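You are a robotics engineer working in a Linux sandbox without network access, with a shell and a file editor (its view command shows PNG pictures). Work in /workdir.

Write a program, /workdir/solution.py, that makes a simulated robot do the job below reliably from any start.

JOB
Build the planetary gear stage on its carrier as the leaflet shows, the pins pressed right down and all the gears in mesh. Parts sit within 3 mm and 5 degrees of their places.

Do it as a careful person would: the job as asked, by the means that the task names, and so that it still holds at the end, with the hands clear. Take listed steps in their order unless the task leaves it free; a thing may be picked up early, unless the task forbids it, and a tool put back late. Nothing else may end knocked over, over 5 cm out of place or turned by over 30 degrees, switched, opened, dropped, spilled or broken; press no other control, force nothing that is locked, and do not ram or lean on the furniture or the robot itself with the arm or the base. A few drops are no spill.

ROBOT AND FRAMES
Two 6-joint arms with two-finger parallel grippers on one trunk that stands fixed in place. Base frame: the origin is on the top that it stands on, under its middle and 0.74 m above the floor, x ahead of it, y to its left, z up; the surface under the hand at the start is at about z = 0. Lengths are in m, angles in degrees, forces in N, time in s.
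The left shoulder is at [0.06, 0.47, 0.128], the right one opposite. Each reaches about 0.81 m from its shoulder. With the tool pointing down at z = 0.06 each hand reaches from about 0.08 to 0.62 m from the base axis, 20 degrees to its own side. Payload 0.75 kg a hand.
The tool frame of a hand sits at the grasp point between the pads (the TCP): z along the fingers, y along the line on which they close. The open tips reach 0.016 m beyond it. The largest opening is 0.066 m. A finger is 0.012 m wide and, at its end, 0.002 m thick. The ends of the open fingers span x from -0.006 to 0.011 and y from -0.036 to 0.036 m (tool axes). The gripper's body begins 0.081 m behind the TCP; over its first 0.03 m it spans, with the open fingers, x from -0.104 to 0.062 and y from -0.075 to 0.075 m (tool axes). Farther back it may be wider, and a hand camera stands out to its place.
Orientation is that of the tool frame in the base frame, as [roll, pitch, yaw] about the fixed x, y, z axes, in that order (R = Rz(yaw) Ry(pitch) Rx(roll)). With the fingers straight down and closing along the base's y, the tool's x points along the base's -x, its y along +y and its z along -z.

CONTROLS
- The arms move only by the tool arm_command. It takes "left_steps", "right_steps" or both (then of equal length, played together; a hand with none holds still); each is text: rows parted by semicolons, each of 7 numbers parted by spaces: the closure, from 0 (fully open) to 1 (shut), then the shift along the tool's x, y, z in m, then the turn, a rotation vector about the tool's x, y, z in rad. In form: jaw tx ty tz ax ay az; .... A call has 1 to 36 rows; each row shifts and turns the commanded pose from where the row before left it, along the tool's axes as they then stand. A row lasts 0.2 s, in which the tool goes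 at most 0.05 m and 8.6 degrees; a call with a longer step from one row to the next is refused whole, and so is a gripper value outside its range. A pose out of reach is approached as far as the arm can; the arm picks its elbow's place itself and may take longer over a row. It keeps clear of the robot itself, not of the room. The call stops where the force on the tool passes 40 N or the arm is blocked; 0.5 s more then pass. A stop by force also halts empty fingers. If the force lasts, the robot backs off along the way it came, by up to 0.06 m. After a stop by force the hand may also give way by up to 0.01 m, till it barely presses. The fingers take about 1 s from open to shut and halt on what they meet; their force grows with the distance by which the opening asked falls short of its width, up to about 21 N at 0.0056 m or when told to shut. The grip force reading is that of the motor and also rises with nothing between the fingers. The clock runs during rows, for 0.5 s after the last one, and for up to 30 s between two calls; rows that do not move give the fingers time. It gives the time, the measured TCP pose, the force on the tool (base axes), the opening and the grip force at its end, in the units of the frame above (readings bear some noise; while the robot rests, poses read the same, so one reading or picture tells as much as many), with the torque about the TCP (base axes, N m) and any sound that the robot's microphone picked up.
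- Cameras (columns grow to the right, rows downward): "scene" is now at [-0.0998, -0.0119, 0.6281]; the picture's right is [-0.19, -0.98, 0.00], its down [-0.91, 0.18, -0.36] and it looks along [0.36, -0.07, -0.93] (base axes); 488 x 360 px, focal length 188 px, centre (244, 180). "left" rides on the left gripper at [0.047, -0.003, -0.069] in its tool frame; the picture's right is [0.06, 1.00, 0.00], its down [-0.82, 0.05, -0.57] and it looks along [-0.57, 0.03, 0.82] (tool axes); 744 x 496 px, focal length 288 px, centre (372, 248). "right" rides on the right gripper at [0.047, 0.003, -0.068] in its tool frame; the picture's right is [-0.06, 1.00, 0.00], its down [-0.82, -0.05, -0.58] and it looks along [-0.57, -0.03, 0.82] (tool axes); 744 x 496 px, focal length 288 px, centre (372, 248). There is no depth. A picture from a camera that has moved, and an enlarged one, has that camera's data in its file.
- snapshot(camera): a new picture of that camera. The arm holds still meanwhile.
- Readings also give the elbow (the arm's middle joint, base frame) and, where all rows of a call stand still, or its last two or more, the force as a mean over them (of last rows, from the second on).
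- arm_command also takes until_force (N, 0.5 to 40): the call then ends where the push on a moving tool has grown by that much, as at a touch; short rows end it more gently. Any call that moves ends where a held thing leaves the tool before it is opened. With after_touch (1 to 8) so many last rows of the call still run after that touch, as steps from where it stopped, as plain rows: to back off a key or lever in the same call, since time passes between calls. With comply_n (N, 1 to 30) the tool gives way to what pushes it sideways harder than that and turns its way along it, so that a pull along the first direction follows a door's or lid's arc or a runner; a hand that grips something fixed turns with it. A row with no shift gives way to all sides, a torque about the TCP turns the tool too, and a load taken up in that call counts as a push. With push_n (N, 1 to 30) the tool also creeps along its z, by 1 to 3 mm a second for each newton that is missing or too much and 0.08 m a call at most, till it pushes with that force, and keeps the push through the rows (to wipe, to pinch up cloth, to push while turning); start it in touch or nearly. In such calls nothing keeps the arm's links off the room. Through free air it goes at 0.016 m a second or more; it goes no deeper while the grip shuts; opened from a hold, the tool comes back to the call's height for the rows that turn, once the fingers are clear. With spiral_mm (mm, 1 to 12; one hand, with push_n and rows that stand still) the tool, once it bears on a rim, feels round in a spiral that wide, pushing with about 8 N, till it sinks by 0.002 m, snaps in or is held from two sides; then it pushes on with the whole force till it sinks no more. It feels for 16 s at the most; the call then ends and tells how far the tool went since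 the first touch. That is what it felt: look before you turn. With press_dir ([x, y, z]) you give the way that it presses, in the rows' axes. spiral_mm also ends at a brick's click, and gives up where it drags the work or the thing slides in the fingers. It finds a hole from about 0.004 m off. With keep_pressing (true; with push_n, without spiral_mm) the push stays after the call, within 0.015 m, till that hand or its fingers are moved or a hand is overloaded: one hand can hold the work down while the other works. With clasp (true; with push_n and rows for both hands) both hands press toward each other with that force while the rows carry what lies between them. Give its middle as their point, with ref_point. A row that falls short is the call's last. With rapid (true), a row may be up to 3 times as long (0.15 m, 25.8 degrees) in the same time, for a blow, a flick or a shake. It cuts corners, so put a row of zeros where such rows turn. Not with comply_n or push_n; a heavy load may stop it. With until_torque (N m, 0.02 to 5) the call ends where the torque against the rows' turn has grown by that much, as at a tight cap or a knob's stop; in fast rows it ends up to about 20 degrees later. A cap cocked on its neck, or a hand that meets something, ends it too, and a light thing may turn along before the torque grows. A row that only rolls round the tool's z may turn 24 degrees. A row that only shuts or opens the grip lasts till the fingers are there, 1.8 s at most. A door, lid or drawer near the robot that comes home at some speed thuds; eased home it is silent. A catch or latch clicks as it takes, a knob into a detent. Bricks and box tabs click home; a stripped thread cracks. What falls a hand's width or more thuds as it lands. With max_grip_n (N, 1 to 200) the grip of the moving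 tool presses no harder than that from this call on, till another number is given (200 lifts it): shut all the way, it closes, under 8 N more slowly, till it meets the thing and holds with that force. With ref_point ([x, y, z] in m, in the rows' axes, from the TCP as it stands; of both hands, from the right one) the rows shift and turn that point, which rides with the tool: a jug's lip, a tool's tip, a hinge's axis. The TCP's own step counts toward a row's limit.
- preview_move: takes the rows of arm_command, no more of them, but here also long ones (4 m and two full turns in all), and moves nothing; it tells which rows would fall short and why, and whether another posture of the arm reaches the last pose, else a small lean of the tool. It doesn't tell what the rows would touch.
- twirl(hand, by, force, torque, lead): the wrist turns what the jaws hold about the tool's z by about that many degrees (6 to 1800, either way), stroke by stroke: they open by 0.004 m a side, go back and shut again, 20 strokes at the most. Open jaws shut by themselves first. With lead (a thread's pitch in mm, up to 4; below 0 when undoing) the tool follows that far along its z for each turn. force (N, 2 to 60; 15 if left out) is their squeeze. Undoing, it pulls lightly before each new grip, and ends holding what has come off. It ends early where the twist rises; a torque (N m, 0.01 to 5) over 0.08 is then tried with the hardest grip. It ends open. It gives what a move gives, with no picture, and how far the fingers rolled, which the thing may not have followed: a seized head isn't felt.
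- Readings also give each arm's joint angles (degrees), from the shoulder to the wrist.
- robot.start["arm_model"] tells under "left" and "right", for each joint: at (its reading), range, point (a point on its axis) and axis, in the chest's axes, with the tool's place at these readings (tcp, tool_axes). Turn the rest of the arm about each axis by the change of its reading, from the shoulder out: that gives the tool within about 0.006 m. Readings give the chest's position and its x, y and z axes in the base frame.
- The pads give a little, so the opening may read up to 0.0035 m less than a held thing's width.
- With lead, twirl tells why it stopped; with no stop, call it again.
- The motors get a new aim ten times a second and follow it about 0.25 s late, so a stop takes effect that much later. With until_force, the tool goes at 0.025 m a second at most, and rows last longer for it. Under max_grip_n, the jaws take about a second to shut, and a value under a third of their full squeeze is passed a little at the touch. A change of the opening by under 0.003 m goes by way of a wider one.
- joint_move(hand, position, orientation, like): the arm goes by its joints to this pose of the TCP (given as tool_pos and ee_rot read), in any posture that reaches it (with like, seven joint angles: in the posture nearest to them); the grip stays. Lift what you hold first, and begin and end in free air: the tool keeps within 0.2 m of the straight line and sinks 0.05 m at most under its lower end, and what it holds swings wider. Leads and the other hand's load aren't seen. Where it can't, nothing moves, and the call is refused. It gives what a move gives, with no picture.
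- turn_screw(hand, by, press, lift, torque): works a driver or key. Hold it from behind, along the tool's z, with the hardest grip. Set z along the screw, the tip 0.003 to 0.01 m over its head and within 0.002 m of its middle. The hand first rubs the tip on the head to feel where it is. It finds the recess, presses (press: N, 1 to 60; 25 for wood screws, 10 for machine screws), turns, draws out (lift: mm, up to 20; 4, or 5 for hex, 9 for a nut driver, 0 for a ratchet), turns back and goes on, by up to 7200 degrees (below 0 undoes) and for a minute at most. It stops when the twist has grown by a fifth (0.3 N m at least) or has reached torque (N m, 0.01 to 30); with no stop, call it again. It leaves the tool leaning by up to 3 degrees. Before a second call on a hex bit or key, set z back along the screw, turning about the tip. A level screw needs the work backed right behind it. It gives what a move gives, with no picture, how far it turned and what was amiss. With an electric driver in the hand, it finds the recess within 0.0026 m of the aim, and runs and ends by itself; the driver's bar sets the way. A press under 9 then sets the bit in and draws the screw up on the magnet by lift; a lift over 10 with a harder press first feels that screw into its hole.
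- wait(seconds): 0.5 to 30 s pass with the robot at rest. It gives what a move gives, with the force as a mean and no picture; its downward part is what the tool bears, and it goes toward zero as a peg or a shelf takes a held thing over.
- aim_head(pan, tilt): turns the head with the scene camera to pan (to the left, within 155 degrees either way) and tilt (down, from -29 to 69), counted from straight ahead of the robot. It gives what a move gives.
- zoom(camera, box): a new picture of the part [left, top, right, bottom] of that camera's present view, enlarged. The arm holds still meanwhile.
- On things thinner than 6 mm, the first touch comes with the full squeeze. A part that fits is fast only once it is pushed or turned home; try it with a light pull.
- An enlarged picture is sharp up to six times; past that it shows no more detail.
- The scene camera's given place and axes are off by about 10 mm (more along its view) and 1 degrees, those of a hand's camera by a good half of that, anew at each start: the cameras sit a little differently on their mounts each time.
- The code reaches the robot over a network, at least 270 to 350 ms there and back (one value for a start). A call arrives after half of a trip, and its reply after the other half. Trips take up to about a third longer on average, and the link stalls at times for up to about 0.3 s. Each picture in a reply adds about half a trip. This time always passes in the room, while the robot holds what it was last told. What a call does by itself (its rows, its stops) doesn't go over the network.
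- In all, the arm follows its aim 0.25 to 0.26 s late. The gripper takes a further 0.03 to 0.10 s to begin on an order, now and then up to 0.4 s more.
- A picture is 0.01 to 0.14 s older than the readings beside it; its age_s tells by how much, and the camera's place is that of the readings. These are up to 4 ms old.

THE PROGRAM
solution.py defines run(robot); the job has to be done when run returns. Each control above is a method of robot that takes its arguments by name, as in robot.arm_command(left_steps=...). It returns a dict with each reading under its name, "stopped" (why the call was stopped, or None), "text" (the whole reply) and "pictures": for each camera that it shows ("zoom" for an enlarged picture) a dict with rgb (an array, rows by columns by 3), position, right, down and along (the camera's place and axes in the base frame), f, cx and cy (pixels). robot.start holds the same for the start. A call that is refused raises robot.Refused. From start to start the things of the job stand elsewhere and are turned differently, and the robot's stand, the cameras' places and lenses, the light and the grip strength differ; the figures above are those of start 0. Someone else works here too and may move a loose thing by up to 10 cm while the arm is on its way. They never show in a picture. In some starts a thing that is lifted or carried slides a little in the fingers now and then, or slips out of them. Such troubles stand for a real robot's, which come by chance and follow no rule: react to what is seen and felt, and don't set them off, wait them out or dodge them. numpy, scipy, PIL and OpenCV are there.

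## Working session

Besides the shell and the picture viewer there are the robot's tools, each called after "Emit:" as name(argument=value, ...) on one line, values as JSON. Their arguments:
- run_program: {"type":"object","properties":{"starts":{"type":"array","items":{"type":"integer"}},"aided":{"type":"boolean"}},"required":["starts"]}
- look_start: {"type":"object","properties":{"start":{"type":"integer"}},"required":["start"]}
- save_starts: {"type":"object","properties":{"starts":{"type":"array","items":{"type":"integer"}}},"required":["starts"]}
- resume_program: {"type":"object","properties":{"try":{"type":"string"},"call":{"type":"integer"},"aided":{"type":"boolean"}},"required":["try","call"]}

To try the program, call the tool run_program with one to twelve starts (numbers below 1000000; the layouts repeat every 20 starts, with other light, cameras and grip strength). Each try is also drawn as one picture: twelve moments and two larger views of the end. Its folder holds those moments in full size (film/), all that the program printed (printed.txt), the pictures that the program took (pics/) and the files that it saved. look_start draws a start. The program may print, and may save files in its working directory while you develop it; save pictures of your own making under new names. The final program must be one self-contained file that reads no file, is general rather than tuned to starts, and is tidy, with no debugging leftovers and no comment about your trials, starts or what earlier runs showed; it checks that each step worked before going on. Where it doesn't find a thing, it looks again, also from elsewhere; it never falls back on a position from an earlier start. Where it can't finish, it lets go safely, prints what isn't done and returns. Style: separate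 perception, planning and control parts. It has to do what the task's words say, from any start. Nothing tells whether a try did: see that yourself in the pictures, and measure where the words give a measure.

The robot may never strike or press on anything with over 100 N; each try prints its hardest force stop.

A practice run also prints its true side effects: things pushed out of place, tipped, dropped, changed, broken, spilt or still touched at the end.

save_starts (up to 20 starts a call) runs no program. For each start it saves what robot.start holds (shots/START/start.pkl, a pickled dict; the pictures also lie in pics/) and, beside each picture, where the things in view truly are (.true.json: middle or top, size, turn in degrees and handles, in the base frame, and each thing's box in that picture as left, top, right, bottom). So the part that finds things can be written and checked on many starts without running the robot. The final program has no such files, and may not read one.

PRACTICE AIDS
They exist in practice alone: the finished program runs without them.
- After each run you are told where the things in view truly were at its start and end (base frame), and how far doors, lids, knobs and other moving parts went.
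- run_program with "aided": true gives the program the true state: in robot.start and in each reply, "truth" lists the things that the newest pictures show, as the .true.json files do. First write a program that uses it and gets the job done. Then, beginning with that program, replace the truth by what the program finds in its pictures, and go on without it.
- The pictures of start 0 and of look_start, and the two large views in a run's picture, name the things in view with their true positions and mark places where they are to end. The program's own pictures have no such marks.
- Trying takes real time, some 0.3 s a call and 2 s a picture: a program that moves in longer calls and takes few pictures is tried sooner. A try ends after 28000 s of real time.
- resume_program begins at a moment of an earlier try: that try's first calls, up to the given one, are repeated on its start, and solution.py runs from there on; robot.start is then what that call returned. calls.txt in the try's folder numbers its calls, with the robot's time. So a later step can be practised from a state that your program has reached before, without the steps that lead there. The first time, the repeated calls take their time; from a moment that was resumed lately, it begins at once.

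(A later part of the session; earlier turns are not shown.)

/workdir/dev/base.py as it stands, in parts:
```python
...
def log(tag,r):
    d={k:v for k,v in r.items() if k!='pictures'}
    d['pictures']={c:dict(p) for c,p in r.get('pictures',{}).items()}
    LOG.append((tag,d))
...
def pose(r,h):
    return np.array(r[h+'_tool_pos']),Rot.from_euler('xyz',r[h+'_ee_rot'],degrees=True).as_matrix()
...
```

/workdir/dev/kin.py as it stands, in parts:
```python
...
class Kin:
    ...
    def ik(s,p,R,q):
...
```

Emit:
run_program(starts=[1,21,41])

```text
start 1: the program ran to its end; ended at 233 s after 159 calls; force stops 0; side effects: none; picture: runs/005_start1/film.png
truly, at the start (base frame, m): flanged bronze bush middle [0.014, 0.125, 0.008], turned -90.0 degrees; planet gear middle [0.013, -0.097, 0.007], turned -74.0 degrees; flanged bronze bush middle [-0.035, 0.134, 0.008], turned -53.0 degrees; planet gear middle [0.155, -0.215, 0.007], turned -91.0 degrees; flanged bronze bush middle [0.02, 0.169, 0.008], turned -110.0 degrees; planet gear middle [0.09, -0.25, 0.007], turned -43.0 degrees; sun gear shaft middle [0.215, -0.389, 0.036], turned -90.0 degrees; carrier plate middle [0.219, 0.238, 0.01], turned -95.0 degrees; ring gear middle [0.227, 0.1, 0.007], turned -101.0 degrees; planet pin middle [0.215, -0.251, 0.024], turned -90.0 degrees; planet pin middle [0.215, -0.293, 0.024], turned -90.0 degrees; planet pin middle [0.215, -0.335, 0.024], turned -90.0 degrees; steel parts dish middle [0.495, 0.43, 0.021], turned -90.0 degrees; paint brush middle [0.515, -0.51, 0.008], turned -76.0 degrees
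truly, at the end (base frame, m): flanged bronze bush middle [0.024, 0.128, 0.008], turned -90.0 degrees; planet gear middle [0.013, -0.097, 0.007], turned -74.0 degrees; flanged bronze bush middle [-0.035, 0.134, 0.008], turned -53.0 degrees; planet gear middle [0.143, -0.271, 0.007], turned -79.0 degrees; flanged bronze bush middle [0.02, 0.169, 0.008], turned -110.0 degrees; planet gear middle [0.09, -0.25, 0.007], turned -43.0 degrees; sun gear shaft middle [0.215, -0.389, 0.036], turned -90.0 degrees; carrier plate middle [0.219, 0.238, 0.01], turned -95.0 degrees; ring gear middle [0.227, 0.1, 0.007], turned -101.0 degrees; planet pin middle [0.215, -0.251, 0.024], turned -90.0 degrees; planet pin middle [0.215, -0.293, 0.024], turned -90.0 degrees; planet pin middle [0.215, -0.335, 0.024], turned -90.0 degrees; steel parts dish middle [0.495, 0.43, 0.021], turned -90.0 degrees; paint brush middle [0.515, -0.51, 0.008], turned -76.0 degrees
one [] 1.2s 188.8
go cmd [ 0.1452 -0.0695  0.15  ] err mm [  0.9   3.6 -27.8] rot [-0.13 -5.65  3.96] F [-1.3, 8.0, -2.4] w 0.0661 None [] 1.0s 190.6
go cmd [0.24 0.06 0.15] err mm [ -8.2   6.9 -20.1] rot [ 0.51 -5.21  3.49] F [2.9, -9.0, -0.6] w 0.0661 None [] 1.5s 192.6
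go cmd [0.24 0.06 0.12] err mm [-6.7  7.3 -9.4] rot [-0.85 -5.46  3.63] F [-0.6, -1.0, 2.8] w 0.0661 None [] 1.0s 194.0
go cmd [0.24 0.06 0.15] err mm [ -7.7  11.2 -26. ] rot [ 0.87 -4.99  3.88] F [0.2, -1.4, -4.4] w 0.0661 None [] 0.9s 195.6
go cmd [0.25 0.08 0.15] err mm [ -9.8   7.5 -20.1] rot [ 0.43 -4.89  3.49] F [3.3, -9.4, 1.8] w 0.0661 None [] 1.9s 197.4
go cmd [0.25 0.08 0.09] err mm [-6.8  8.3 -9.1] rot [-0.96 -5.16  3.57] F [0.0, -0.1, 3.4] w 0.0661 None [] 1.6s 199.1
go cmd [0.25 0.08 0.15] err mm [-10.1  13.3 -24.4] rot [ 0.5  -4.8   3.99] F [1.1, -1.4, -4.5] w 0.0661 None [] 1.1s 200.9
go cmd [0.23 0.22 0.15] err mm [-19.8   5.6 -18.6] rot [-0.43 -5.34  4.12] F [3.1, -5.2, 0.4] w 0.0661 None [] 1.4s 202.7
go cmd [0.23 0.22 0.07] err mm [-10.8   6.1 -14.8] rot [-1.33 -5.42  3.93] F [-0.1, 0.1, 3.3] w 0.0661 None [] 1.4s 204.7
go cmd [0.23 0.22 0.15] err mm [-20.5   8.8 -23.5] rot [-0.16 -5.04  3.9 ] F [1.4, -0.2, -3.3] w 0.0661 None [] 1.2s 207.1
go cmd [0.24  0.238 0.15 ] err mm [-20.7   7.7 -18.1] rot [-0.54 -5.12  3.57] F [3.2, -4.1, 0.7] w 0.0661 None [] 2.6s 209.7
go cmd [0.24  0.238 0.08 ] err mm [-13.8   6.7 -14.2] rot [-1.33 -5.35  3.63] F [0.4, -0.1, 3.5] w 0.0661 None [] 1.3s 211.6
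go cmd [0.24  0.238 0.15 ] err mm [-19.1  11.1 -22.6] rot [-0.22 -4.91  4.18] F [0.9, -0.8, -3.9] w 0.0661 None [] 1.2s 214.0
go cmd [0.02  0.169 0.15 ] err mm [-11.2  -4.  -38. ] rot [-0.69 -5.83  4.24] F [1.4, 5.5, -1.0] w 0.0661 None [] 2.6s 217.4
go cmd [0.02  0.169 0.05 ] err mm [ -4.3  -9.1 -29.1] rot [-1.15 -5.53  3.06] F [0.1, 5.4, 23.6] w 0.0655 None [] 1.5s 219.5
go cmd [0.02  0.169 0.15 ] err mm [-11.2  -6.3 -43.5] rot [ 0.22 -6.1   4.2 ] F [-0.1, -0.8, -4.1] w 0.0661 None [] 1.3s 222.2
go cmd [0.03  0.149 0.15 ] err mm [-12.2  -3.6 -36.4] rot [-0.53 -5.97  3.65] F [1.7, 4.4, 0.3] w 0.0661 None [] 1.3s 224.0
go cmd [0.03  0.149 0.06 ] err mm [ -4.9 -11.6 -23.2] rot [-2.22 -5.72  3.55] F [-0.3, 5.1, 26.0] w 0.0648 None [] 1.5s 225.9
go cmd [0.2 0.2 0.2] err mm [-23.1   8.  -27. ] rot [ 0.11 -5.44  3.93] F [0.0, -1.5, -3.8] w 0.0661 None [] 2.1s 229.3
go cmd [0.3966 0.4696 0.2743] err mm [-51.1  21.8 -10.2] rot [-1.32 -4.95  4.05] F [-5.1, -0.2, -4.0] w 0.0661 None [] 2.0s 232.6

start 21: the program ran to its end; ended at 220 s after 159 calls; force stops 0; side effects: none; picture: runs/005_start21/film.png
truly, at the start (base frame, m): flanged bronze bush middle [0.014, 0.125, 0.008], turned -90.0 degrees; planet gear middle [0.013, -0.097, 0.007], turned -74.0 degrees; flanged bronze bush middle [-0.035, 0.134, 0.008], turned -53.0 degrees; planet gear middle [0.155, -0.215, 0.007], turned -91.0 degrees; flanged bronze bush middle [0.02, 0.169, 0.008], turned -110.0 degrees; planet gear middle [0.09, -0.25, 0.007], turned -43.0 degrees; sun gear shaft middle [0.215, -0.389, 0.036], turned -90.0 degrees; carrier plate middle [0.219, 0.238, 0.01], turned -95.0 degrees; ring gear middle [0.227, 0.1, 0.007], turned -101.0 degrees; planet pin middle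 [0.215, -0.251, 0.024], turned -90.0 degrees; planet pin middle [0.215, -0.293, 0.024], turned -90.0 degrees; planet pin middle [0.215, -0.335, 0.024], turned -90.0 degrees; steel parts dish middle [0.495, 0.43, 0.021], turned -90.0 degrees; paint brush middle [0.515, -0.51, 0.008], turned -76.0 degrees
truly, at the end (base frame, m): flanged bronze bush middle [0.014, 0.125, 0.008], turned -90.0 degrees; planet gear middle [0.013, -0.097, 0.007], turned -74.0 degrees; flanged bronze bush middle [-0.035, 0.134, 0.008], turned -53.0 degrees; planet gear middle [0.155, -0.215, 0.007], turned -91.0 degrees; flanged bronze bush middle [0.02, 0.169, 0.008], turned -110.0 degrees; planet gear middle [0.09, -0.25, 0.007], turned -43.0 degrees; sun gear shaft middle [0.215, -0.389, 0.036], turned -90.0 degrees; carrier plate middle [0.219, 0.238, 0.01], turned -95.0 degrees; ring gear middle [0.227, 0.1, 0.007], turned -101.0 degrees; planet pin middle [0.215, -0.251, 0.024], turned -90.0 degrees; planet pin middle [0.215, -0.293, 0.024], turned -90.0 degrees; planet pin middle [0.215, -0.335, 0.024], turned -90.0 degrees; steel parts dish middle [0.495, 0.43, 0.021], turned -90.0 degrees; paint brush middle [0.515, -0.51, 0.008], turned -76.0 degrees
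one [] 1.1s 178.6
go cmd [ 0.1452 -0.0695  0.15  ] err mm [  1.4   4.1 -23.5] rot [ 0.15 -4.67  3.53] F [-0.6, 9.1, -1.7] w 0.0659 None [] 1.0s 180.2
go cmd [0.24 0.06 0.15] err mm [ -5.1   8.2 -21. ] rot [ 0.76 -4.11  2.95] F [2.8, -7.9, 0.4] w 0.0659 None [] 1.4s 182.2
go cmd [0.24 0.06 0.12] err mm [-5.2  8.3 -9.8] rot [-0.51 -4.53  2.99] F [-0.1, 0.3, 2.3] w 0.0659 None [] 1.0s 183.5
go cmd [0.24 0.06 0.15] err mm [ -6.1  11.  -24.6] rot [ 1.21 -4.07  3.24] F [0.4, -0.7, -3.6] w 0.0659 None [] 0.9s 184.9
go cmd [0.25 0.08 0.15] err mm [ -7.8   8.2 -20.3] rot [ 0.65 -4.01  2.47] F [3.9, -8.0, 0.2] w 0.0659 None [] 1.7s 186.7
go cmd [0.25 0.08 0.09] err mm [-3.9  7.6 -7. ] rot [-0.57 -4.59  2.76] F [-0.4, -0.9, 3.1] w 0.0659 None [] 1.2s 188.3
go cmd [0.25 0.08 0.15] err mm [ -7.5  10.5 -22.2] rot [ 1.07 -4.11  2.98] F [1.5, -1.2, -3.7] w 0.0659 None [] 1.2s 189.9
go cmd [0.23 0.22 0.15] err mm [-16.1   4.  -15.6] rot [-0.04 -4.13  3.27] F [2.0, -4.6, 1.1] w 0.0659 None [] 1.3s 191.6
go cmd [0.23 0.22 0.07] err mm [ -9.9   4.  -10. ] rot [-0.82 -4.6   2.99] F [-1.0, -0.9, 3.8] w 0.0659 None [] 1.3s 193.4
go cmd [0.23 0.22 0.15] err mm [-15.1   9.3 -20.2] rot [ 0.33 -4.15  3.56] F [1.4, -0.3, -3.7] w 0.0659 None [] 1.1s 195.6
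go cmd [0.24  0.238 0.15 ] err mm [-16.8   7.3 -15.6] rot [ 0.01 -4.3   2.89] F [3.6, -5.6, 0.2] w 0.0659 None [] 2.6s 198.2
go cmd [0.24  0.238 0.08 ] err mm [-11.4   6.3  -9.7] rot [-0.78 -4.72  2.86] F [0.7, 0.4, 2.3] w 0.0659 None [] 1.4s 200.0
go cmd [0.24  0.238 0.15 ] err mm [-16.6  10.6 -19.3] rot [ 0.33 -4.29  3.41] F [0.9, -1.7, -4.5] w 0.0659 None [] 1.2s 202.2
go cmd [0.02  0.169 0.15 ] err mm [-10.5  -2.2 -32.5] rot [-0.35 -4.91  3.62] F [1.2, 4.1, -1.7] w 0.0659 None [] 2.5s 205.6
go cmd [0.02  0.169 0.05 ] err mm [ -4.5  -5.9 -27.2] rot [-0.67 -4.82  3.13] F [-0.1, -1.0, 3.0] w 0.0659 None [] 1.6s 207.5
go cmd [0.02  0.169 0.15 ] err mm [ -8.9  -1.2 -37.9] rot [ 0.47 -5.39  3.58] F [0.2, -0.9, -3.7] w 0.0659 None [] 1.2s 210.0
go cmd [0.03  0.149 0.15 ] err mm [-10.1  -0.4 -30.5] rot [-0.34 -5.01  2.9 ] F [0.1, 5.1, -0.4] w 0.0659 None [] 1.4s 211.7
go cmd [0.03  0.149 0.06 ] err mm [ -4.6  -4.2 -25.9] rot [-0.97 -4.93  3.01] F [-1.0, -0.9, 2.9] w 0.0659 None [] 1.3s 213.5
go cmd [0.2 0.2 0.2] err mm [-17.    8.2 -22.7] rot [ 0.68 -4.37  3.18] F [0.9, -1.7, -3.1] w 0.0659 None [] 1.8s 216.8
go cmd [0.3966 0.4694 0.2703] err mm [-43.1  18.6  -8.8] rot [-0.78 -4.03  3.38] F [-5.1, -0.6, -3.2] w 0.0659 None [] 2.4s 219.9

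start 41: the program ran to its end; ended at 230 s after 159 calls; force stops 0; side effects: none; picture: runs/005_start41/film.png
truly, at the start (base frame, m): flanged bronze bush middle [0.014, 0.125, 0.008], turned -90.0 degrees; planet gear middle [0.013, -0.097, 0.007], turned -74.0 degrees; flanged bronze bush middle [-0.035, 0.134, 0.008], turned -53.0 degrees; planet gear middle [0.155, -0.215, 0.007], turned -91.0 degrees; flanged bronze bush middle [0.02, 0.169, 0.008], turned -110.0 degrees; planet gear middle [0.09, -0.25, 0.007], turned -43.0 degrees; sun gear shaft middle [0.215, -0.389, 0.036], turned -90.0 degrees; carrier plate middle [0.219, 0.238, 0.01], turned -95.0 degrees; ring gear middle [0.227, 0.1, 0.007], turned -101.0 degrees; planet pin middle [0.215, -0.251, 0.024], turned -90.0 degrees; planet pin middle [0.215, -0.293, 0.024], turned -90.0 degrees; planet pin middle [0.215, -0.335, 0.024], turned -90.0 degrees; gear stage leaflet middle [0.455, 0.001, 0.133], turned -96.0 degrees
truly, at the end (base frame, m): flanged bronze bush middle [0.014, 0.125, 0.008], turned -90.0 degrees; planet gear middle [0.013, -0.097, 0.007], turned -74.0 degrees; flanged bronze bush middle [-0.035, 0.134, 0.008], turned -53.0 degrees; planet gear middle [0.155, -0.215, 0.007], turned -91.0 degrees; flanged bronze bush middle [0.02, 0.169, 0.008], turned -110.0 degrees; planet gear middle [0.09, -0.25, 0.007], turned -43.0 degrees; sun gear shaft middle [0.215, -0.389, 0.036], turned -90.0 degrees; carrier plate middle [0.219, 0.238, 0.01], turned -95.0 degrees; ring gear middle [0.227, 0.1, 0.007], turned -101.0 degrees; planet pin middle [0.215, -0.251, 0.024], turned -90.0 degrees; planet pin middle [0.215, -0.293, 0.024], turned -90.0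 degrees; planet pin middle [0.215, -0.335, 0.024], turned -90.0 degrees; gear stage leaflet middle [0.455, 0.001, 0.133], turned -96.0 degrees
 [] 1.2s 186.7
go cmd [ 0.1452 -0.0695  0.15  ] err mm [  1.1   2.4 -11. ] rot [-1.21 -4.03  3.46] F [-1.7, 10.0, -2.6] w 0.0661 None [] 1.1s 188.6
go cmd [0.24 0.06 0.15] err mm [ -8.2   6.7 -12.1] rot [-0.33 -4.07  2.87] F [3.3, -8.1, 0.7] w 0.0661 None [] 1.6s 190.8
go cmd [0.24 0.06 0.12] err mm [-7.7  6.8 -1.9] rot [-1.74 -4.45  2.79] F [0.5, -1.0, 2.6] w 0.0661 None [] 1.0s 192.2
go cmd [0.24 0.06 0.15] err mm [ -8.3   8.8 -16.9] rot [-0.07 -3.91  3.06] F [1.6, -0.8, -3.6] w 0.0661 None [] 0.9s 193.7
go cmd [0.25 0.08 0.15] err mm [ -9.3   7.1 -12.6] rot [-0.58 -3.56  2.73] F [3.6, -7.2, -0.2] w 0.0661 None [] 1.3s 195.7
go cmd [0.25 0.08 0.09] err mm [-5.8  5.5 -2.1] rot [-1.85 -4.23  2.91] F [0.5, -0.4, 2.5] w 0.0661 None [] 1.5s 197.3
go cmd [0.25 0.08 0.15] err mm [ -9.5   9.9 -15.8] rot [-0.35 -3.79  3.04] F [-0.2, -1.1, -5.1] w 0.0661 None [] 1.1s 198.9
go cmd [0.23 0.22 0.15] err mm [-16.9   4.6 -11.9] rot [-1.14 -3.87  3.27] F [2.2, -5.8, 2.0] w 0.0661 None [] 1.5s 200.8
go cmd [0.23 0.22 0.07] err mm [-10.8   2.2  -8.5] rot [-1.97 -4.25  3.09] F [-0.1, 0.1, 3.6] w 0.0661 None [] 1.4s 202.6
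go cmd [0.23 0.22 0.15] err mm [-16.7   7.8 -18.5] rot [-0.83 -3.8   3.36] F [1.0, -1.1, -3.7] w 0.0661 None [] 1.2s 204.9
go cmd [0.24  0.238 0.15 ] err mm [-18.    6.5 -12.4] rot [-1.4  -3.84  3.05] F [4.1, -5.6, 1.1] w 0.0661 None [] 2.0s 207.6
go cmd [0.24  0.238 0.08 ] err mm [-13.1   4.2  -7.4] rot [-2.18 -4.36  3.01] F [0.2, 0.8, 3.5] w 0.0661 None [] 1.5s 209.5
go cmd [0.24  0.238 0.15 ] err mm [-18.    9.4 -16.1] rot [-1.09 -3.73  3.36] F [0.1, -1.2, -4.7] w 0.0661 None [] 1.2s 211.9
go cmd [0.02  0.169 0.15 ] err mm [-11.2  -3.1 -25.6] rot [-1.46 -4.74  3.36] F [0.3, 2.6, -1.7] w 0.0661 None [] 2.6s 215.6
go cmd [0.02  0.169 0.05 ] err mm [ -5.3 -10.1 -20.9] rot [-2.09 -4.35  2.88] F [-1.2, -0.4, 3.5] w 0.0661 None [] 2.1s 217.6
go cmd [0.02  0.169 0.15 ] err mm [ -9.5  -4.1 -31.2] rot [-0.86 -4.83  3.44] F [-0.1, -1.0, -4.3] w 0.0661 None [] 1.3s 220.3
go cmd [0.03  0.149 0.15 ] err mm [-11.   -1.6 -24.7] rot [-1.59 -4.71  2.6 ] F [0.1, 4.9, 0.1] w 0.0661 None [] 1.4s 222.1
go cmd [0.03  0.149 0.06 ] err mm [ -3.5  -8.3 -20.2] rot [-2.   -4.39  3.09] F [-0.3, 0.4, 2.9] w 0.0661 None [] 1.4s 224.0
go cmd [0.2 0.2 0.2] err mm [-19.8   6.2 -19.1] rot [-0.81 -3.91  3.16] F [-0.1, -0.6, -3.3] w 0.0661 None [] 2.0s 227.4
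go cmd [ 0.2883 -0.0019  0.2211] err mm [-11.6  14.1  -2.3] rot [-1.22 -3.93  2.86] F [-3.4, 8.3, -4.7] w 0.0661 None [] 2.0s 229.8
```

```bash
cd /workdir; ls runs
```

```text
002_start1
003_start1
004_start1
005_start1
005_start21
005_start41
```

```bash
cd /workdir; python3 - <<'E'
import sys;sys.path.insert(0,'dev')
from base import *;from kin import *
np.set_printoptions(precision=2,suppress=True,linewidth=200)
L=pickle.load(open('runs/005_start1/log.pkl','rb'))
K={h:Kin(L[0][1],h) for h in('left','right')}
base=set(L[1][1].keys())
h='right';n=0
for i,(t,r) in enumerate(L):
    if 'cmd' in r:
        h='right' if np.linalg.norm(r['cmd'][0]-r['right_tool_pos'])<np.linalg.norm(r['cmd'][0]-r['left_tool_pos']) else 'left'
        k=K[h]
        q=np.radians(np.array(r[h+'_joint angles'])[J]);p,R=pose(r,h)
        qm=k.ik(p,R,q);qc=k.ik(*r['cmd'],q)
        ex={a:b for a,b in r.items() if a not in base and 'allow' not in a}
        n+=1
        if n<95:print(i,h[0],np.degrees(qm).round(0),np.degrees(qc-qm),r['stopped'] or '',ex or '')
E
```

```text
1 r [ 63. -10. 107.  -0.  84.  18.] [ 0.07  0.31 -0.57  0.48 -0.53 -0.48]  
2 r [82. 20. 89. -7. 62.  9.] [ 0.11  0.27 -1.27  0.39  0.08 -0.54]  {'left_mean force': [1.24, 0.02, 1.21], 'right_mean force': [-1.05, -7.41, -0.62]}
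4 r [77. 31. 70.  2. 90. -3.] [-0.07  0.19 -1.06  0.75  0.48 -0.22]  {'left_mean force': [1.0, -0.57, 1.4], 'right_mean force': [-2.17, -9.41, -1.27]}
6 r [79. 24. 76. -7. 83. 45.] [ 0.22 -1.49  0.08  0.35 -0.08  0.4 ]  {'left_mean force': [0.93, -0.11, 0.5], 'right_mean force': [2.41, 11.53, 1.26]}
8 r [ 80.  22.  88.   1.  66. -46.] [-0.11 -0.54  0.17  0.85 -0.17 -0.57]  {'left_mean force': [0.52, -0.34, 0.71], 'right_mean force': [0.45, 4.38, 1.99]}
10 r [ 78.  23.  89.   3.  64. -12.] [ 0.03 -0.15  0.28  0.6  -0.42  0.07]  {'left_mean force': [0.45, -0.33, 0.29], 'right_mean force': [-0.1, 1.02, 2.58]}
12 r [ 79.  21.  79.   3.  76. -12.] [ 0.22 -1.43 -0.58  0.65 -0.06 -0.24]  {'left_mean force': [0.28, -0.1, 0.33], 'right_mean force': [0.38, 0.57, -4.25]}
14 r [73. 20. 91.  5. 65. 34.] [-0.03 -1.22  0.17  0.81 -0.15 -0.07]  {'left_mean force': [0.51, 0.2, 0.33], 'right_mean force': [2.79, 9.08, -0.22]}
16 r [ 80.  21.  88.   9.  66. -37.] [ 0.17 -0.01 -0.49  0.6  -0.14 -0.29]  {'left_mean force': [0.18, 0.2, 0.24], 'right_mean force': [-1.51, -8.14, -1.57]}
18 r [ 83.  24.  73.  -7.  88. -29.] [ 0.19  0.1  -0.79  0.34  0.15  0.02]  {'left_mean force': [0.26, 0.01, 0.34], 'right_mean force': [-0.95, -9.01, -2.42]}
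20 r [ 80.  26.  71.   1.  86. -38.] [-0.1  -0.01 -0.53  0.75 -0.25 -0.32]  {'left_mean force': [0.16, -0.14, 0.09], 'right_mean force': [-1.29, -9.53, -1.47]}
22 r [ 80.  31.  61.   4.  95. -12.] [-0.08 -0.35 -0.33  0.6   0.    0.27]  {'left_mean force': [-0.07, 0.11, -0.09], 'right_mean force': [-1.6, -10.8, -3.52]}
24 r [79. 27. 77.  3. 82. 16.] [-0.05 -1.63  0.27  0.35 -0.37  0.29]  {'left_mean force': [-0.08, 0.04, -0.15], 'right_mean force': [1.84, 11.77, 0.09]}
26 r [78. 23. 78. -2. 78. 46.] [-0.22 -1.79  0.14  0.31 -0.71  0.04]  {'left_mean force': [0.29, -0.02, -0.01], 'right_mean force': [1.24, 5.47, -1.92]}
28 r [ 82.  24.  68.  -0.  92. -27.] [ 0.09 -0.15 -0.42  0.54 -0.15 -0.1 ]  {'left_mean force': [0.23, 0.18, 0.31], 'right_mean force': [-1.61, -9.96, -3.4]}
30 r [76. 23. 83.  5. 71. 25.] [-0.16 -1.67  0.35  0.59 -0.33  0.15]  {'left_mean force': [0.3, -0.09, 0.45], 'right_mean force': [2.39, 9.52, -0.6]}
32 r [77. 20. 87.  5. 69. -9.] [ 0.14 -1.54  0.39  0.86 -0.45 -0.54]  {'left_mean force': [-0.25, -0.07, -0.26], 'right_mean force': [2.91, 9.96, 0.47]}
34 r [79. 24. 80. -0. 77. -1.] [ 0.2  -0.07 -0.67  0.42  0.25  0.3 ]  {'left_mean force': [-0.11, 0.02, -0.02], 'right_mean force': [-0.9, -8.69, -1.57]}
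36 r [82. 27. 82.  3. 81.  3.] [ 0.19 -0.26  0.43  0.84  0.11  0.05]  {'left_mean force': [0.38, 0.28, 0.13], 'right_mean force': [-0.15, 0.75, 1.91]}
37 r [80. 25. 80. -0. 77. -0.] [-0.09 -1.53 -0.62  0.33 -0.35 -0.07]  {'left_mean force': [0.02, -0.23, -0.07], 'right_mean force': [0.32, 2.12, -2.95]}
39 r [77. 23. 77. -5. 73. -4.] [-0.19 -1.81 -0.32  0.63 -0.58 -0.54]  {'left_mean force': [0.16, 0.31, 0.56], 'right_mean force': [0.13, 1.18, -3.45]}
40 r [79. 24. 79. -1. 77. -1.] [ 0.23 -0.17  0.43  0.72 -0.05  0.07]  {'left_mean force': [0.07, -0.24, -0.05], 'right_mean force': [0.31, 1.37, 2.0]}
42 r [82. 23. 82. -4. 81. -5.] [ 0.18 -1.34 -0.16  0.38 -0.06 -0.03]  {'left_mean force': [0.23, -0.03, 0.09], 'right_mean force': [1.25, 8.29, -1.22]}
43 r [80. 24. 80. -1. 77. -1.] [-0.08 -0.07 -0.6   0.73 -0.32 -0.04]  {'left_mean force': [0.5, 0.37, 0.22], 'right_mean force': [-1.54, -8.71, -0.52]}
45 r [76. 26. 78.  3. 73.  3.] [ 0.01  0.01 -0.6   0.76 -0.51  0.34]  {'left_mean force': [-0.04, 0.0, -0.37], 'right_mean force': [-2.08, -8.79, -0.77]}
46 r [79. 25. 79. -0. 77. -1.] [ 0.21 -1.5  -0.01  0.32  0.21  0.04]  {'left_mean force': [-0.17, 0.04, -0.31], 'right_mean force': [1.97, 10.5, -1.19]}
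48 r [82. 26. 78. -4. 80.  3.] [ 0.01  0.18 -1.03  0.45  0.31  0.07]  {'left_mean force': [-0.06, -0.32, 0.16], 'right_mean force': [-1.53, -8.69, -1.11]}
49 r [80. 25. 80. -1. 77. -0.] [-0.07 -1.28 -0.22  0.83  0.   -0.46]  {'left_mean force': [-0.21, -0.01, -0.18], 'right_mean force': [2.05, 11.04, 0.44]}
51 r [76. 23. 82.  3. 73. -4.] [ 0.1  -1.31 -0.11  0.83 -0.27 -0.27]  {'left_mean force': [-0.1, -0.08, -0.02], 'right_mean force': [2.12, 9.94, 0.06]}
52 r [79. 24. 80. -1. 77. -1.] [ 0.14  0.13 -0.88  0.52  0.16  0.12]  {'left_mean force': [0.23, 0.2, 0.1], 'right_mean force': [-1.62, -8.99, -1.7]}
54 r [79. 24. 75. -1. 83. -1.] [ 0.17 -1.34 -1.16  0.53  0.61  0.1 ]  
55 r [ 48. -22. 127.  -0.  75.  48.] [-0.82 -0.9   0.76  0.37  0.19 -0.62]  
56 r [ 48. -19. 134.  -0.  64.  48.] [-0.58  0.01  0.8   0.41 -0.47 -0.66]  {'left_mean force': [0.14, -0.24, 0.4], 'right_mean force': [0.34, 1.14, 2.96]}
58 r [ 48. -22. 128.  -0.  75.  48.] [-0.29 -0.69 -0.29  0.4   0.11 -0.29]  
59 r [ 48. -22. 128.  -0.  75. -42.] [ 0.07 -0.36 -0.04  0.27 -0.19 -0.  ]  
60 r [ 47. -19. 134.  -0.  64. -43.] [ 0.39  0.51  0.26  0.25 -0.43  0.28]  {'left_mean force': [0.2, -0.07, 0.27], 'right_mean force': [0.27, 0.7, 3.16]}
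62 r [ 47. -22. 128.  -0.  74. -43.] [ 0.28 -0.46 -0.85  0.19  0.52  0.13]  
63 r [ 36. -31. 133.  -0.  77. -10.] [-0.34 -0.21  0.43  0.2  -0.19  0.21]  
64 r [ 35. -29. 140.  -0.  69. -10.] [ 0.    0.82  0.1   0.23 -0.37  0.12]  {'left_mean force': [0.41, 0.14, -0.12], 'right_mean force': [0.23, 0.71, 3.39]}
66 r [ 35. -30. 134.  -0.  77. -10.] [ 0.02 -0.3  -0.89  0.19  0.71  0.17]  
67 r [ 69. -10. 117.  -0.  74.   9.] [ 0.4  -0.05 -0.75  0.39 -0.07  0.2 ]  
68 r [ 69.  -3. 127.  -0.  56.   9.] [ 0.41  0.24  0.15  0.26 -0.33  0.06]  {'left_mean force': [-0.21, 0.13, -0.03], 'right_mean force': [0.71, 0.88, 2.71]}
70 r [ 69.  -9. 117.  -0.  74.   9.] [ 0.37 -0.62 -0.58  0.32 -0.07 -0.02]  
71 r [ 69. -13. 120.  -0.  74.  10.] [ 0.23 -0.75  0.51  0.36 -0.13 -0.07]  
72 r [ 69.  -5. 132.  -0.  53.  10.] [ 0.15  0.33  0.11  0.39 -0.39 -0.39]  {'left_mean force': [0.08, -0.04, 0.25], 'right_mean force': [0.66, 1.24, 2.89]}
75 r [ 63. -10. 107.  -0.  84.  17.] [-0.04 -0.51 -0.37  0.43 -0.09  0.32]  
76 r [ 22. -26. 106.  -0. 102.  22.] [-0.25 -0.48 -0.34  0.07 -0.07 -0.03]  
77 l [ 63. -10. 107.  -1.  84.  17.] [ 0.08  0.08 -0.59  0.84 -0.17  0.08]  
78 l [79. 38. 45. -4. 93. 28.] [-0.07 -0.32 -0.52  0.74  0.07 -0.02]  {'left_mean force': [-1.51, 10.26, -3.11], 'right_mean force': [0.47, 1.01, -2.69]}
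80 l [ 81.  63.  16.   1. 111.  -4.] [ 0.05 -2.82  4.39  1.15 -2.46  0.03]  {'left_mean force': [-1.08, 8.49, -0.26], 'right_mean force': [0.51, 1.01, -1.95]}
82 l [ 83.  47.  40.  -6. 100.   7.] [-0.01 -2.29  0.65  0.86 -0.37  0.23]  {'left_mean force': [2.11, -14.54, 1.34], 'right_mean force': [0.85, 0.59, -1.76]}
84 l [83. 52. 35. -9. 99. 29.] [-0.15 -0.36 -0.56  0.88  0.01  0.22]  {'left_mean force': [-1.84, 13.59, -1.89], 'right_mean force': [0.58, 0.85, -1.19]}
86 l [ 81.  60.  17.  -4. 112.  22.] [-1.09 -5.79  7.24  5.01 -1.2  -4.14]  {'left hand out of reach, approached as far as the arm can': 'row 2 (row 2: the arm is stretched; short by 0.004 m and 1.0 degrees)'}
88 l [ 79.  59.  17.  -2. 114.  41.] [  -1.15  353.28 -709.93    4.64  357.87   -3.99]  {'left_mean force': [0.14, 0.57, -1.99], 'right_mean force': [0.77, 0.71, -1.14]}
90 l [76. 42. 48.  4. 91. 58.] [ -1.63   3.3  -11.83   5.51   9.48  -3.76]  {'left_mean force': [4.05, -15.1, 1.15], 'right_mean force': [0.8, 0.71, -0.7]}
92 l [75. 34. 59.  5. 84. 56.] [-1.82  1.92 -8.69  5.42  8.04 -4.76]  {'left_mean force': [3.09, -12.46, 0.89], 'right_mean force': [0.38, 0.5, -0.65]}
94 l [ 85.  51.  38. -15.  96.  28.] [-1.1   1.83 -8.22  4.83  5.95 -6.21]  {'left_mean force': [-1.26, 13.87, -1.81], 'right_mean force': [0.61, 0.62, -0.39]}
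96 l [80. 42. 46.  0. 91.  2.] [ -1.85   2.76 -11.86   5.91   9.45  -4.74]  {'left_mean force': [2.99, -15.97, 1.5], 'right_mean force': [0.82, 0.66, -0.38]}
98 l [ 86.  39.  59. -14.  78. -13.] [-1.61 -1.72 -4.4   6.08  4.08 -7.29]  {'left_mean force': [1.04, -14.24, -0.53], 'right_mean force': [0.63, 0.43, -0.41]}
100 l [77. 38. 66. -1. 70. 56.] [-1.26 -0.21 -5.55  5.96  6.24 -5.66]  {'left_mean force': [2.82, -13.08, -1.35], 'right_mean force': [0.42, 0.11, -0.2]}
102 l [ 83.  46.  52. -10.  85.  53.] [-0.84  0.5  -5.34  5.15  5.17 -6.48]  {'left_mean force': [-1.3, 11.08, -0.51], 'right_mean force': [0.91, 0.35, 0.01]}
104 l [ 78.  52.  29.   2. 108.  13.] [-1.47 -5.27  8.02  4.46 -0.6  -5.46]  {'left_mean force': [-2.28, 10.36, -1.48], 'right_mean force': [0.09, 0.5, -0.23]}
106 l [ 84.  39.  63. -14.  75.  57.] [-1.3  -1.42 -4.51  5.9   4.32 -6.9 ]  {'left_mean force': [1.82, -13.5, -0.99], 'right_mean force': [0.61, 0.0, -0.21]}
108 l [ 83.  49.  39.  -4.  94. -15.] [ -1.22   3.9  -11.85   5.48   9.03  -4.91]  {'left_mean force': [-0.87, 8.15, -0.44], 'right_mean force': [0.32, 0.34, 0.13]}
110 l [83. 43. 54. -5. 84.  6.] [-1.54 -0.39 -6.24  5.38  5.94 -5.52]  {'left_mean force': [1.82, -15.09, -0.17], 'right_mean force': [0.43, 0.31, 0.02]}
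112 l [85. 45. 54. -1. 88. 10.] [-0.99 -0.14 -4.38  4.87  5.95 -5.14]  {'left_mean force': [-0.36, 5.24, 0.83], 'right_mean force': [0.55, 0.33, -0.12]}
113 l [83. 43. 54. -5. 84.  7.] [-1.5  -0.54 -6.57  5.41  5.78 -5.87]  {'left_mean force': [0.36, -4.02, -2.8], 'right_mean force': [0.54, 0.37, 0.41]}
115 l [ 80.  38.  54. -10.  79.   3.] [-1.69  1.53 -9.31  6.31  7.16 -6.4 ]  {'left_mean force': [1.24, -9.15, -0.93], 'right_mean force': [0.35, 0.08, 0.22]}
116 l [82. 41. 54. -6. 84.  7.] [-1.3   1.29 -6.59  5.87  6.27 -5.66]  {'left_mean force': [-1.63, 10.68, -1.31], 'right_mean force': [0.52, 0.07, 0.08]}
118 l [86. 41. 55. -9. 89.  4.] [-1.57 -1.37 -4.7   5.23  5.29 -6.61]  {'left_mean force': [0.97, -11.76, -0.48], 'right_mean force': [0.46, -0.18, -0.23]}
119 l [82. 41. 54. -6. 84.  7.] [-1.39  1.23 -6.51  5.63  5.97 -5.59]  {'left_mean force': [-0.56, 6.13, 0.2], 'right_mean force': [0.28, 0.18, 0.18]}
121 l [79. 43. 52. -2. 80. 10.] [-1.18  2.02 -7.14  5.9   6.07 -5.17]  {'left_mean force': [-1.84, 10.63, -0.41], 'right_mean force': [0.42, 0.23, 0.14]}
122 l [82. 42. 54. -6. 83.  7.] [-1.24 -0.07 -6.6   5.58  6.72 -6.02]  {'left_mean force': [1.85, -12.68, -1.08], 'right_mean force': [0.26, 0.31, 0.05]}
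124 l [85. 44. 52. -9. 88. 11.] [-1.36  1.   -6.6   5.16  6.32 -6.05]  {'left_mean force': [-0.41, 8.06, -0.2], 'right_mean force': [0.13, -0.03, 0.08]}
125 l [83. 43. 54. -6. 84.  7.] [-1.47 -0.2  -6.61  5.8   6.2  -6.32]  {'left_mean force': [1.96, -14.48, 0.02], 'right_mean force': [0.35, 0.23, -0.36]}
127 l [80. 40. 57. -2. 80.  3.] [-1.52  0.32 -6.7   6.24  6.58 -6.12]  {'left_mean force': [2.6, -13.88, 0.4], 'right_mean force': [0.22, 0.13, 0.19]}
128 l [83. 41. 55. -6. 83.  7.] [-1.53  1.75 -7.32  5.6   6.75 -5.81]  {'left_mean force': [-1.43, 11.47, -1.27], 'right_mean force': [0.31, -0.08, 0.12]}
130 l [83. 41. 49. -6. 90.  7.] [ -1.91   2.94 -10.88   5.61   8.57  -5.83]  
131 l [69. 16. 87. -5. 75. 14.] [-2.93  1.95 -6.99  5.26  6.2  -7.71]  
132 l [69. 17. 91. -5. 70. 14.] [-2.64  2.95 -6.53  5.18  6.11 -7.92]  {'left_mean force': [-0.06, -0.91, 2.49], 'right_mean force': [0.05, 0.22, 0.04]}
134 l [69. 16. 88. -5. 75. 14.] [-2.63  2.11 -8.39  5.19  7.03 -7.86]  
135 l [67. 13. 91. -5. 74. 42.] [-2.97  2.17 -7.23  4.9   6.38 -7.78]  
136 l [66. 16. 98. -5. 64. 42.] [-2.42  2.88 -6.43  4.95  6.28 -8.09]  {'left_mean force': [0.0, -0.33, 2.63], 'right_mean force': [0.35, 0.04, -0.23]}
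138 l [67. 13. 93. -5. 73. 42.] [-2.67  2.88 -9.09  4.87  7.44 -8.05]  
139 l [ 62. -12. 122.  -5.  67.   8.] [ -5.83   3.56  -7.53   4.98   6.66 -11.78]  
140 l [ 60.  -4. 131.  -5.  50.   7.] [ -3.91   2.37  -6.42   5.39   7.68 -11.19]  {'left_mean force': [0.05, -0.55, 2.82], 'right_mean force': [-0.12, 0.28, 0.09]}
143 l [ 61. -12. 123.  -5.  67.   7.] [ -5.54   3.56  -8.52   4.83   7.3  -11.28]  
144 l [ 58. -15. 125.  -4.  67.  63.] [ -5.41   4.42  -8.12   4.48   6.73 -10.62]  
145 l [ 56.  -8. 132.  -5.  52.  63.] [ -4.12   3.24  -7.     4.87   7.62 -10.62]  {'left_mean force': [0.19, -0.61, 2.59], 'right_mean force': [-0.02, -0.29, 0.22]}
148 l [ 57. -14. 125.  -4.  66.  63.] [ -4.72   4.21  -8.83   4.46   7.29 -10.59]  
149 l [103.  -4. 118.  -6.  67.  20.] [ -5.7   -4.06  -3.5    6.28   6.55 -12.43]  
150 l [102.   6. 126.  -8.  48.  20.] [ -4.15  -5.44  -0.19   7.55   5.24 -12.25]  {'left_mean force': [0.35, 4.14, 18.85], 'right_mean force': [0.08, 0.28, -0.41]}
153 l [103.  -3. 118.  -6.  67.  20.] [ -5.61  -5.49  -3.03   6.3    6.56 -12.35]  
154 l [101.  -1. 114.  -6.  68.  47.] [ -5.69  -3.66  -3.37   6.4    6.1  -11.79]  
```

```bash
cd /workdir; cat > dev/mont.py <<'E'
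from PIL import Image, ImageDraw
import numpy as np
def mont(ims,out='/workdir/pics/m.png',cols=2,sc=1.0,labels=None):
    ims=[Image.fromarray(i) if isinstance(i,np.ndarray) else (Image.open(i) if isinstance(i,str) else i) for i in ims]
    w=int(max(i.width for i in ims)*sc);h=int(max(i.height for i in ims)*sc)
    M=Image.new('RGB',(w*cols,h*((len(ims)+cols-1)//cols)))
    for k,im in enumerate(ims):
        if sc!=1: im=im.resize((int(im.width*sc),int(im.height*sc)),Image.LANCZOS)
        im=im.convert('RGB')
        if labels: ImageDraw.Draw(im).text((4,4),str(labels[k]),fill='red')
        M.paste(im,((k%cols)*w,(k//cols)*h))
    M.save(out)
E
python3 - <<'E'
import sys;sys.path.insert(0,'dev')
from base import *;from mont import *
L=pickle.load(open('runs/005_start21/log.pkl','rb'))
ims=[(t,list(r['pictures'].values())[0]['rgb']) for t,r in L if t in('rack','planet','z','ring','plate','bush')]
print([t for t,_ in ims])
sel=[0,1,2,4,5,7,8,9,11,13,14,15]
mont([ims[i][1] for i in sel],cols=3,sc=0.85,labels=sel)
E
```

```text
['rack', 'rack', 'rack', 'planet', 'planet', 'z', 'ring', 'ring', 'plate', 'z', 'plate', 'z', 'bush', 'z', 'bush', 'z']
```

View /workdir/pics/m.png

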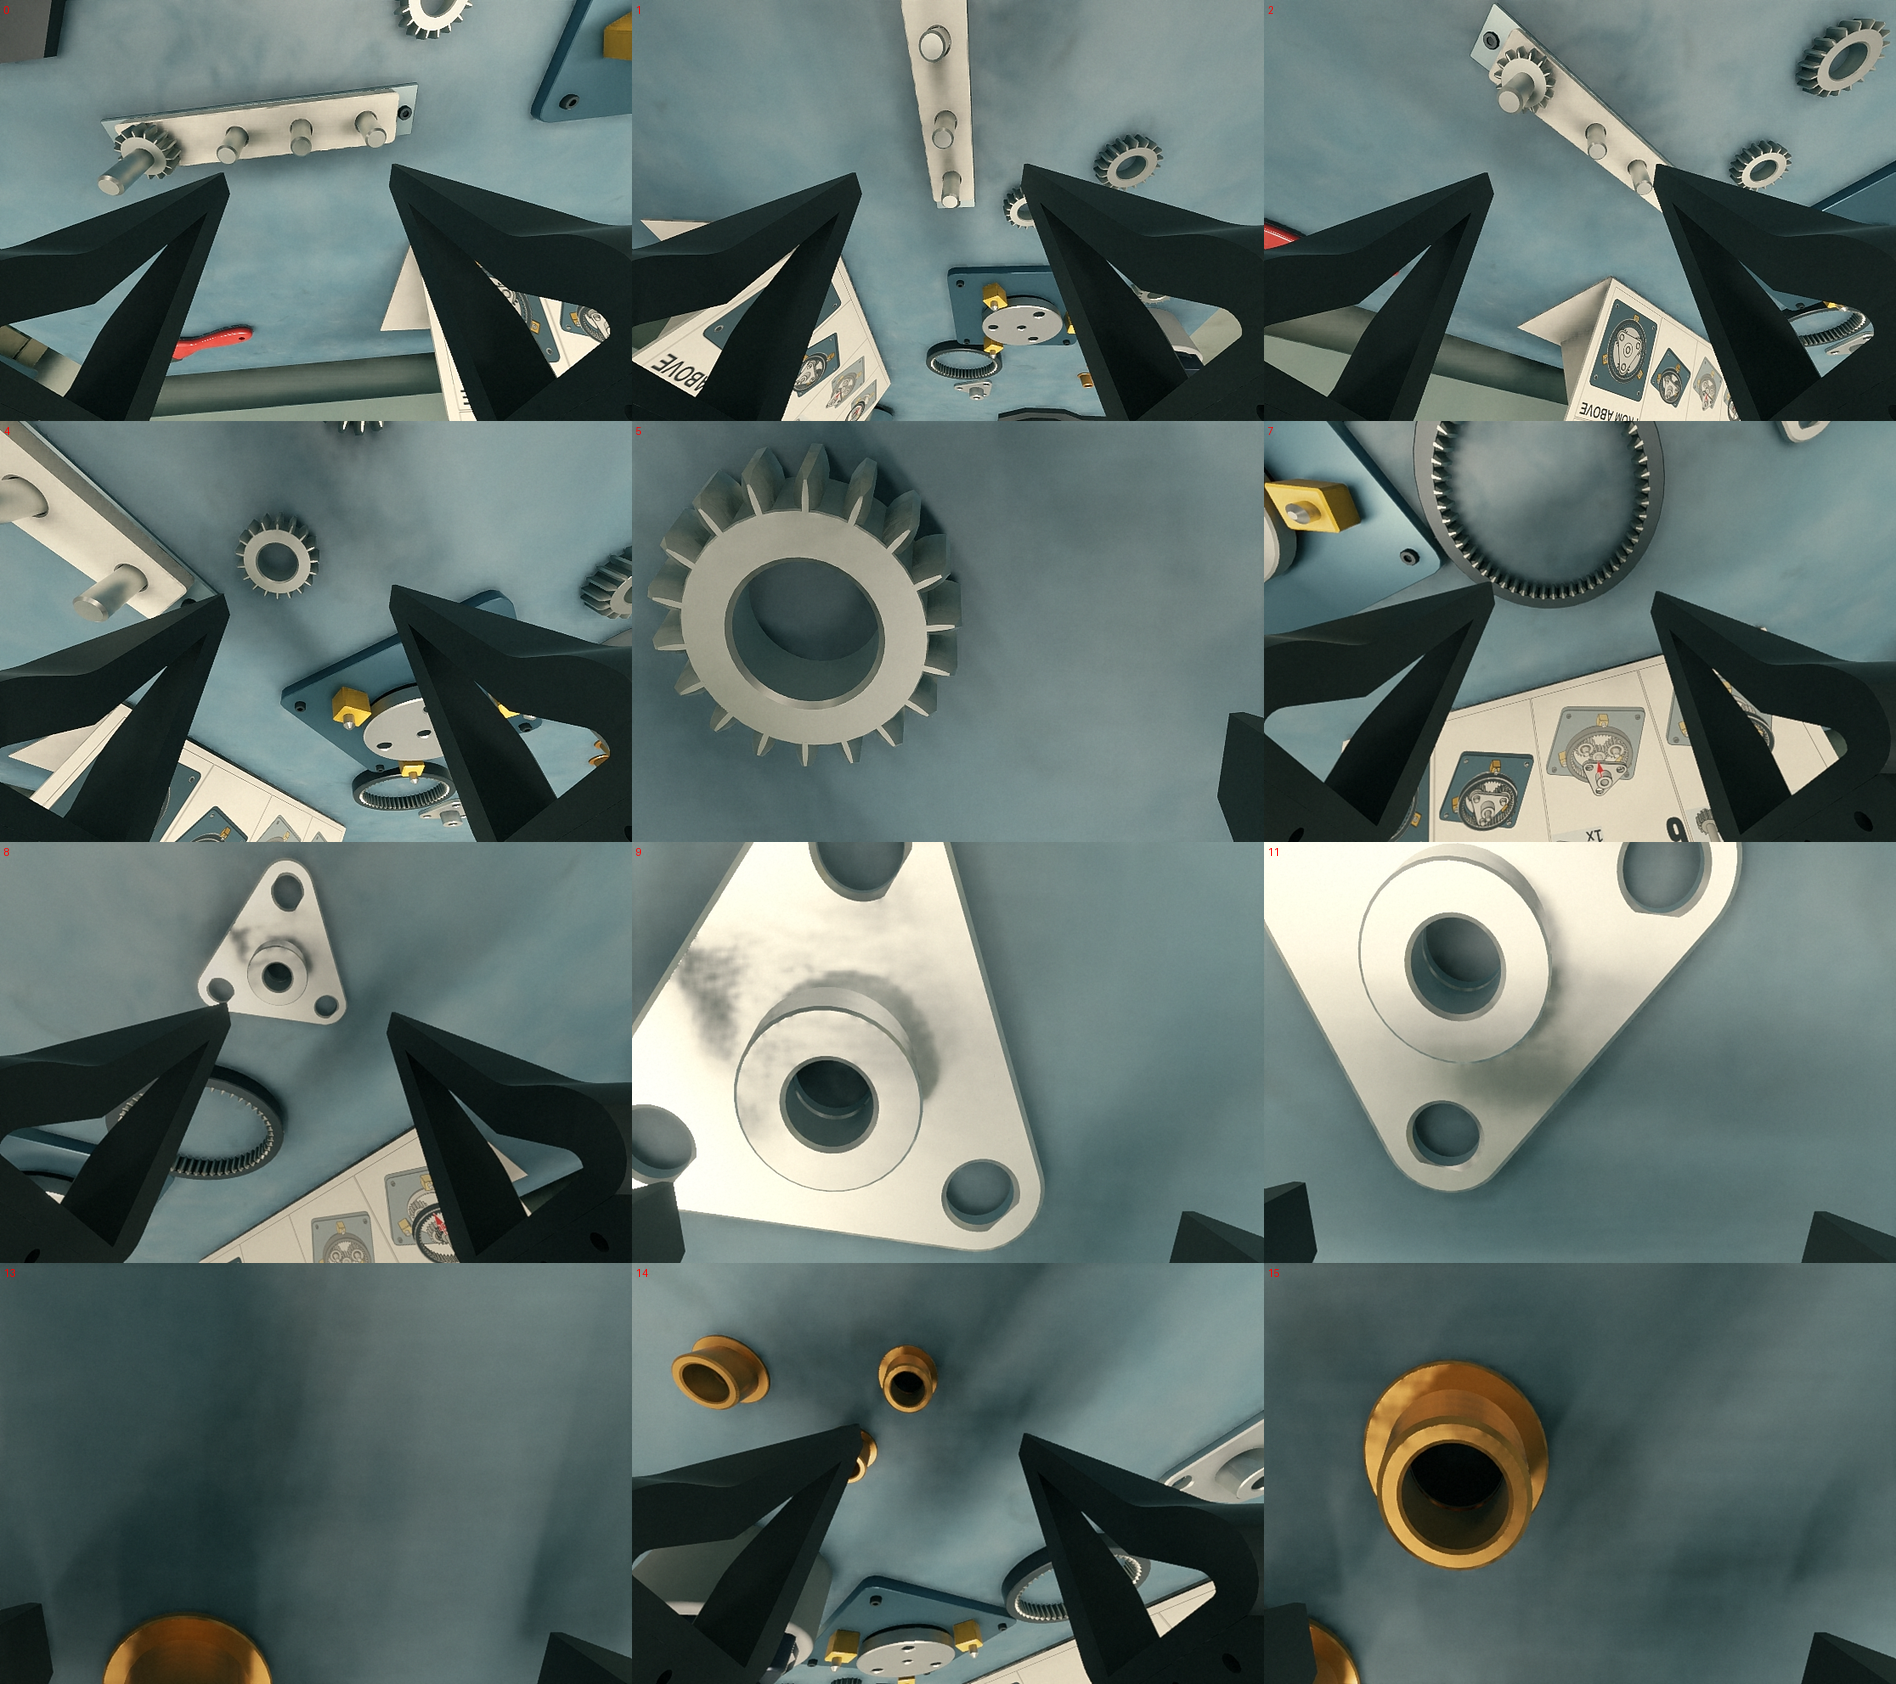

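```bash
cd /workdir; python3 - <<'E'
import sys;sys.path.insert(0,'dev')
from base import *;from mont import *
L=pickle.load(open('runs/005_start21/log.pkl','rb'))
ims=[(t,list(r['pictures'].values())[0]['rgb']) for t,r in L if t in('cal',)]
sel=[0,2,3,6,13,20]
mont([ims[i][1][:300] for i in sel],cols=2,sc=1.3,labels=sel)
E
```

```text
(no output)
```

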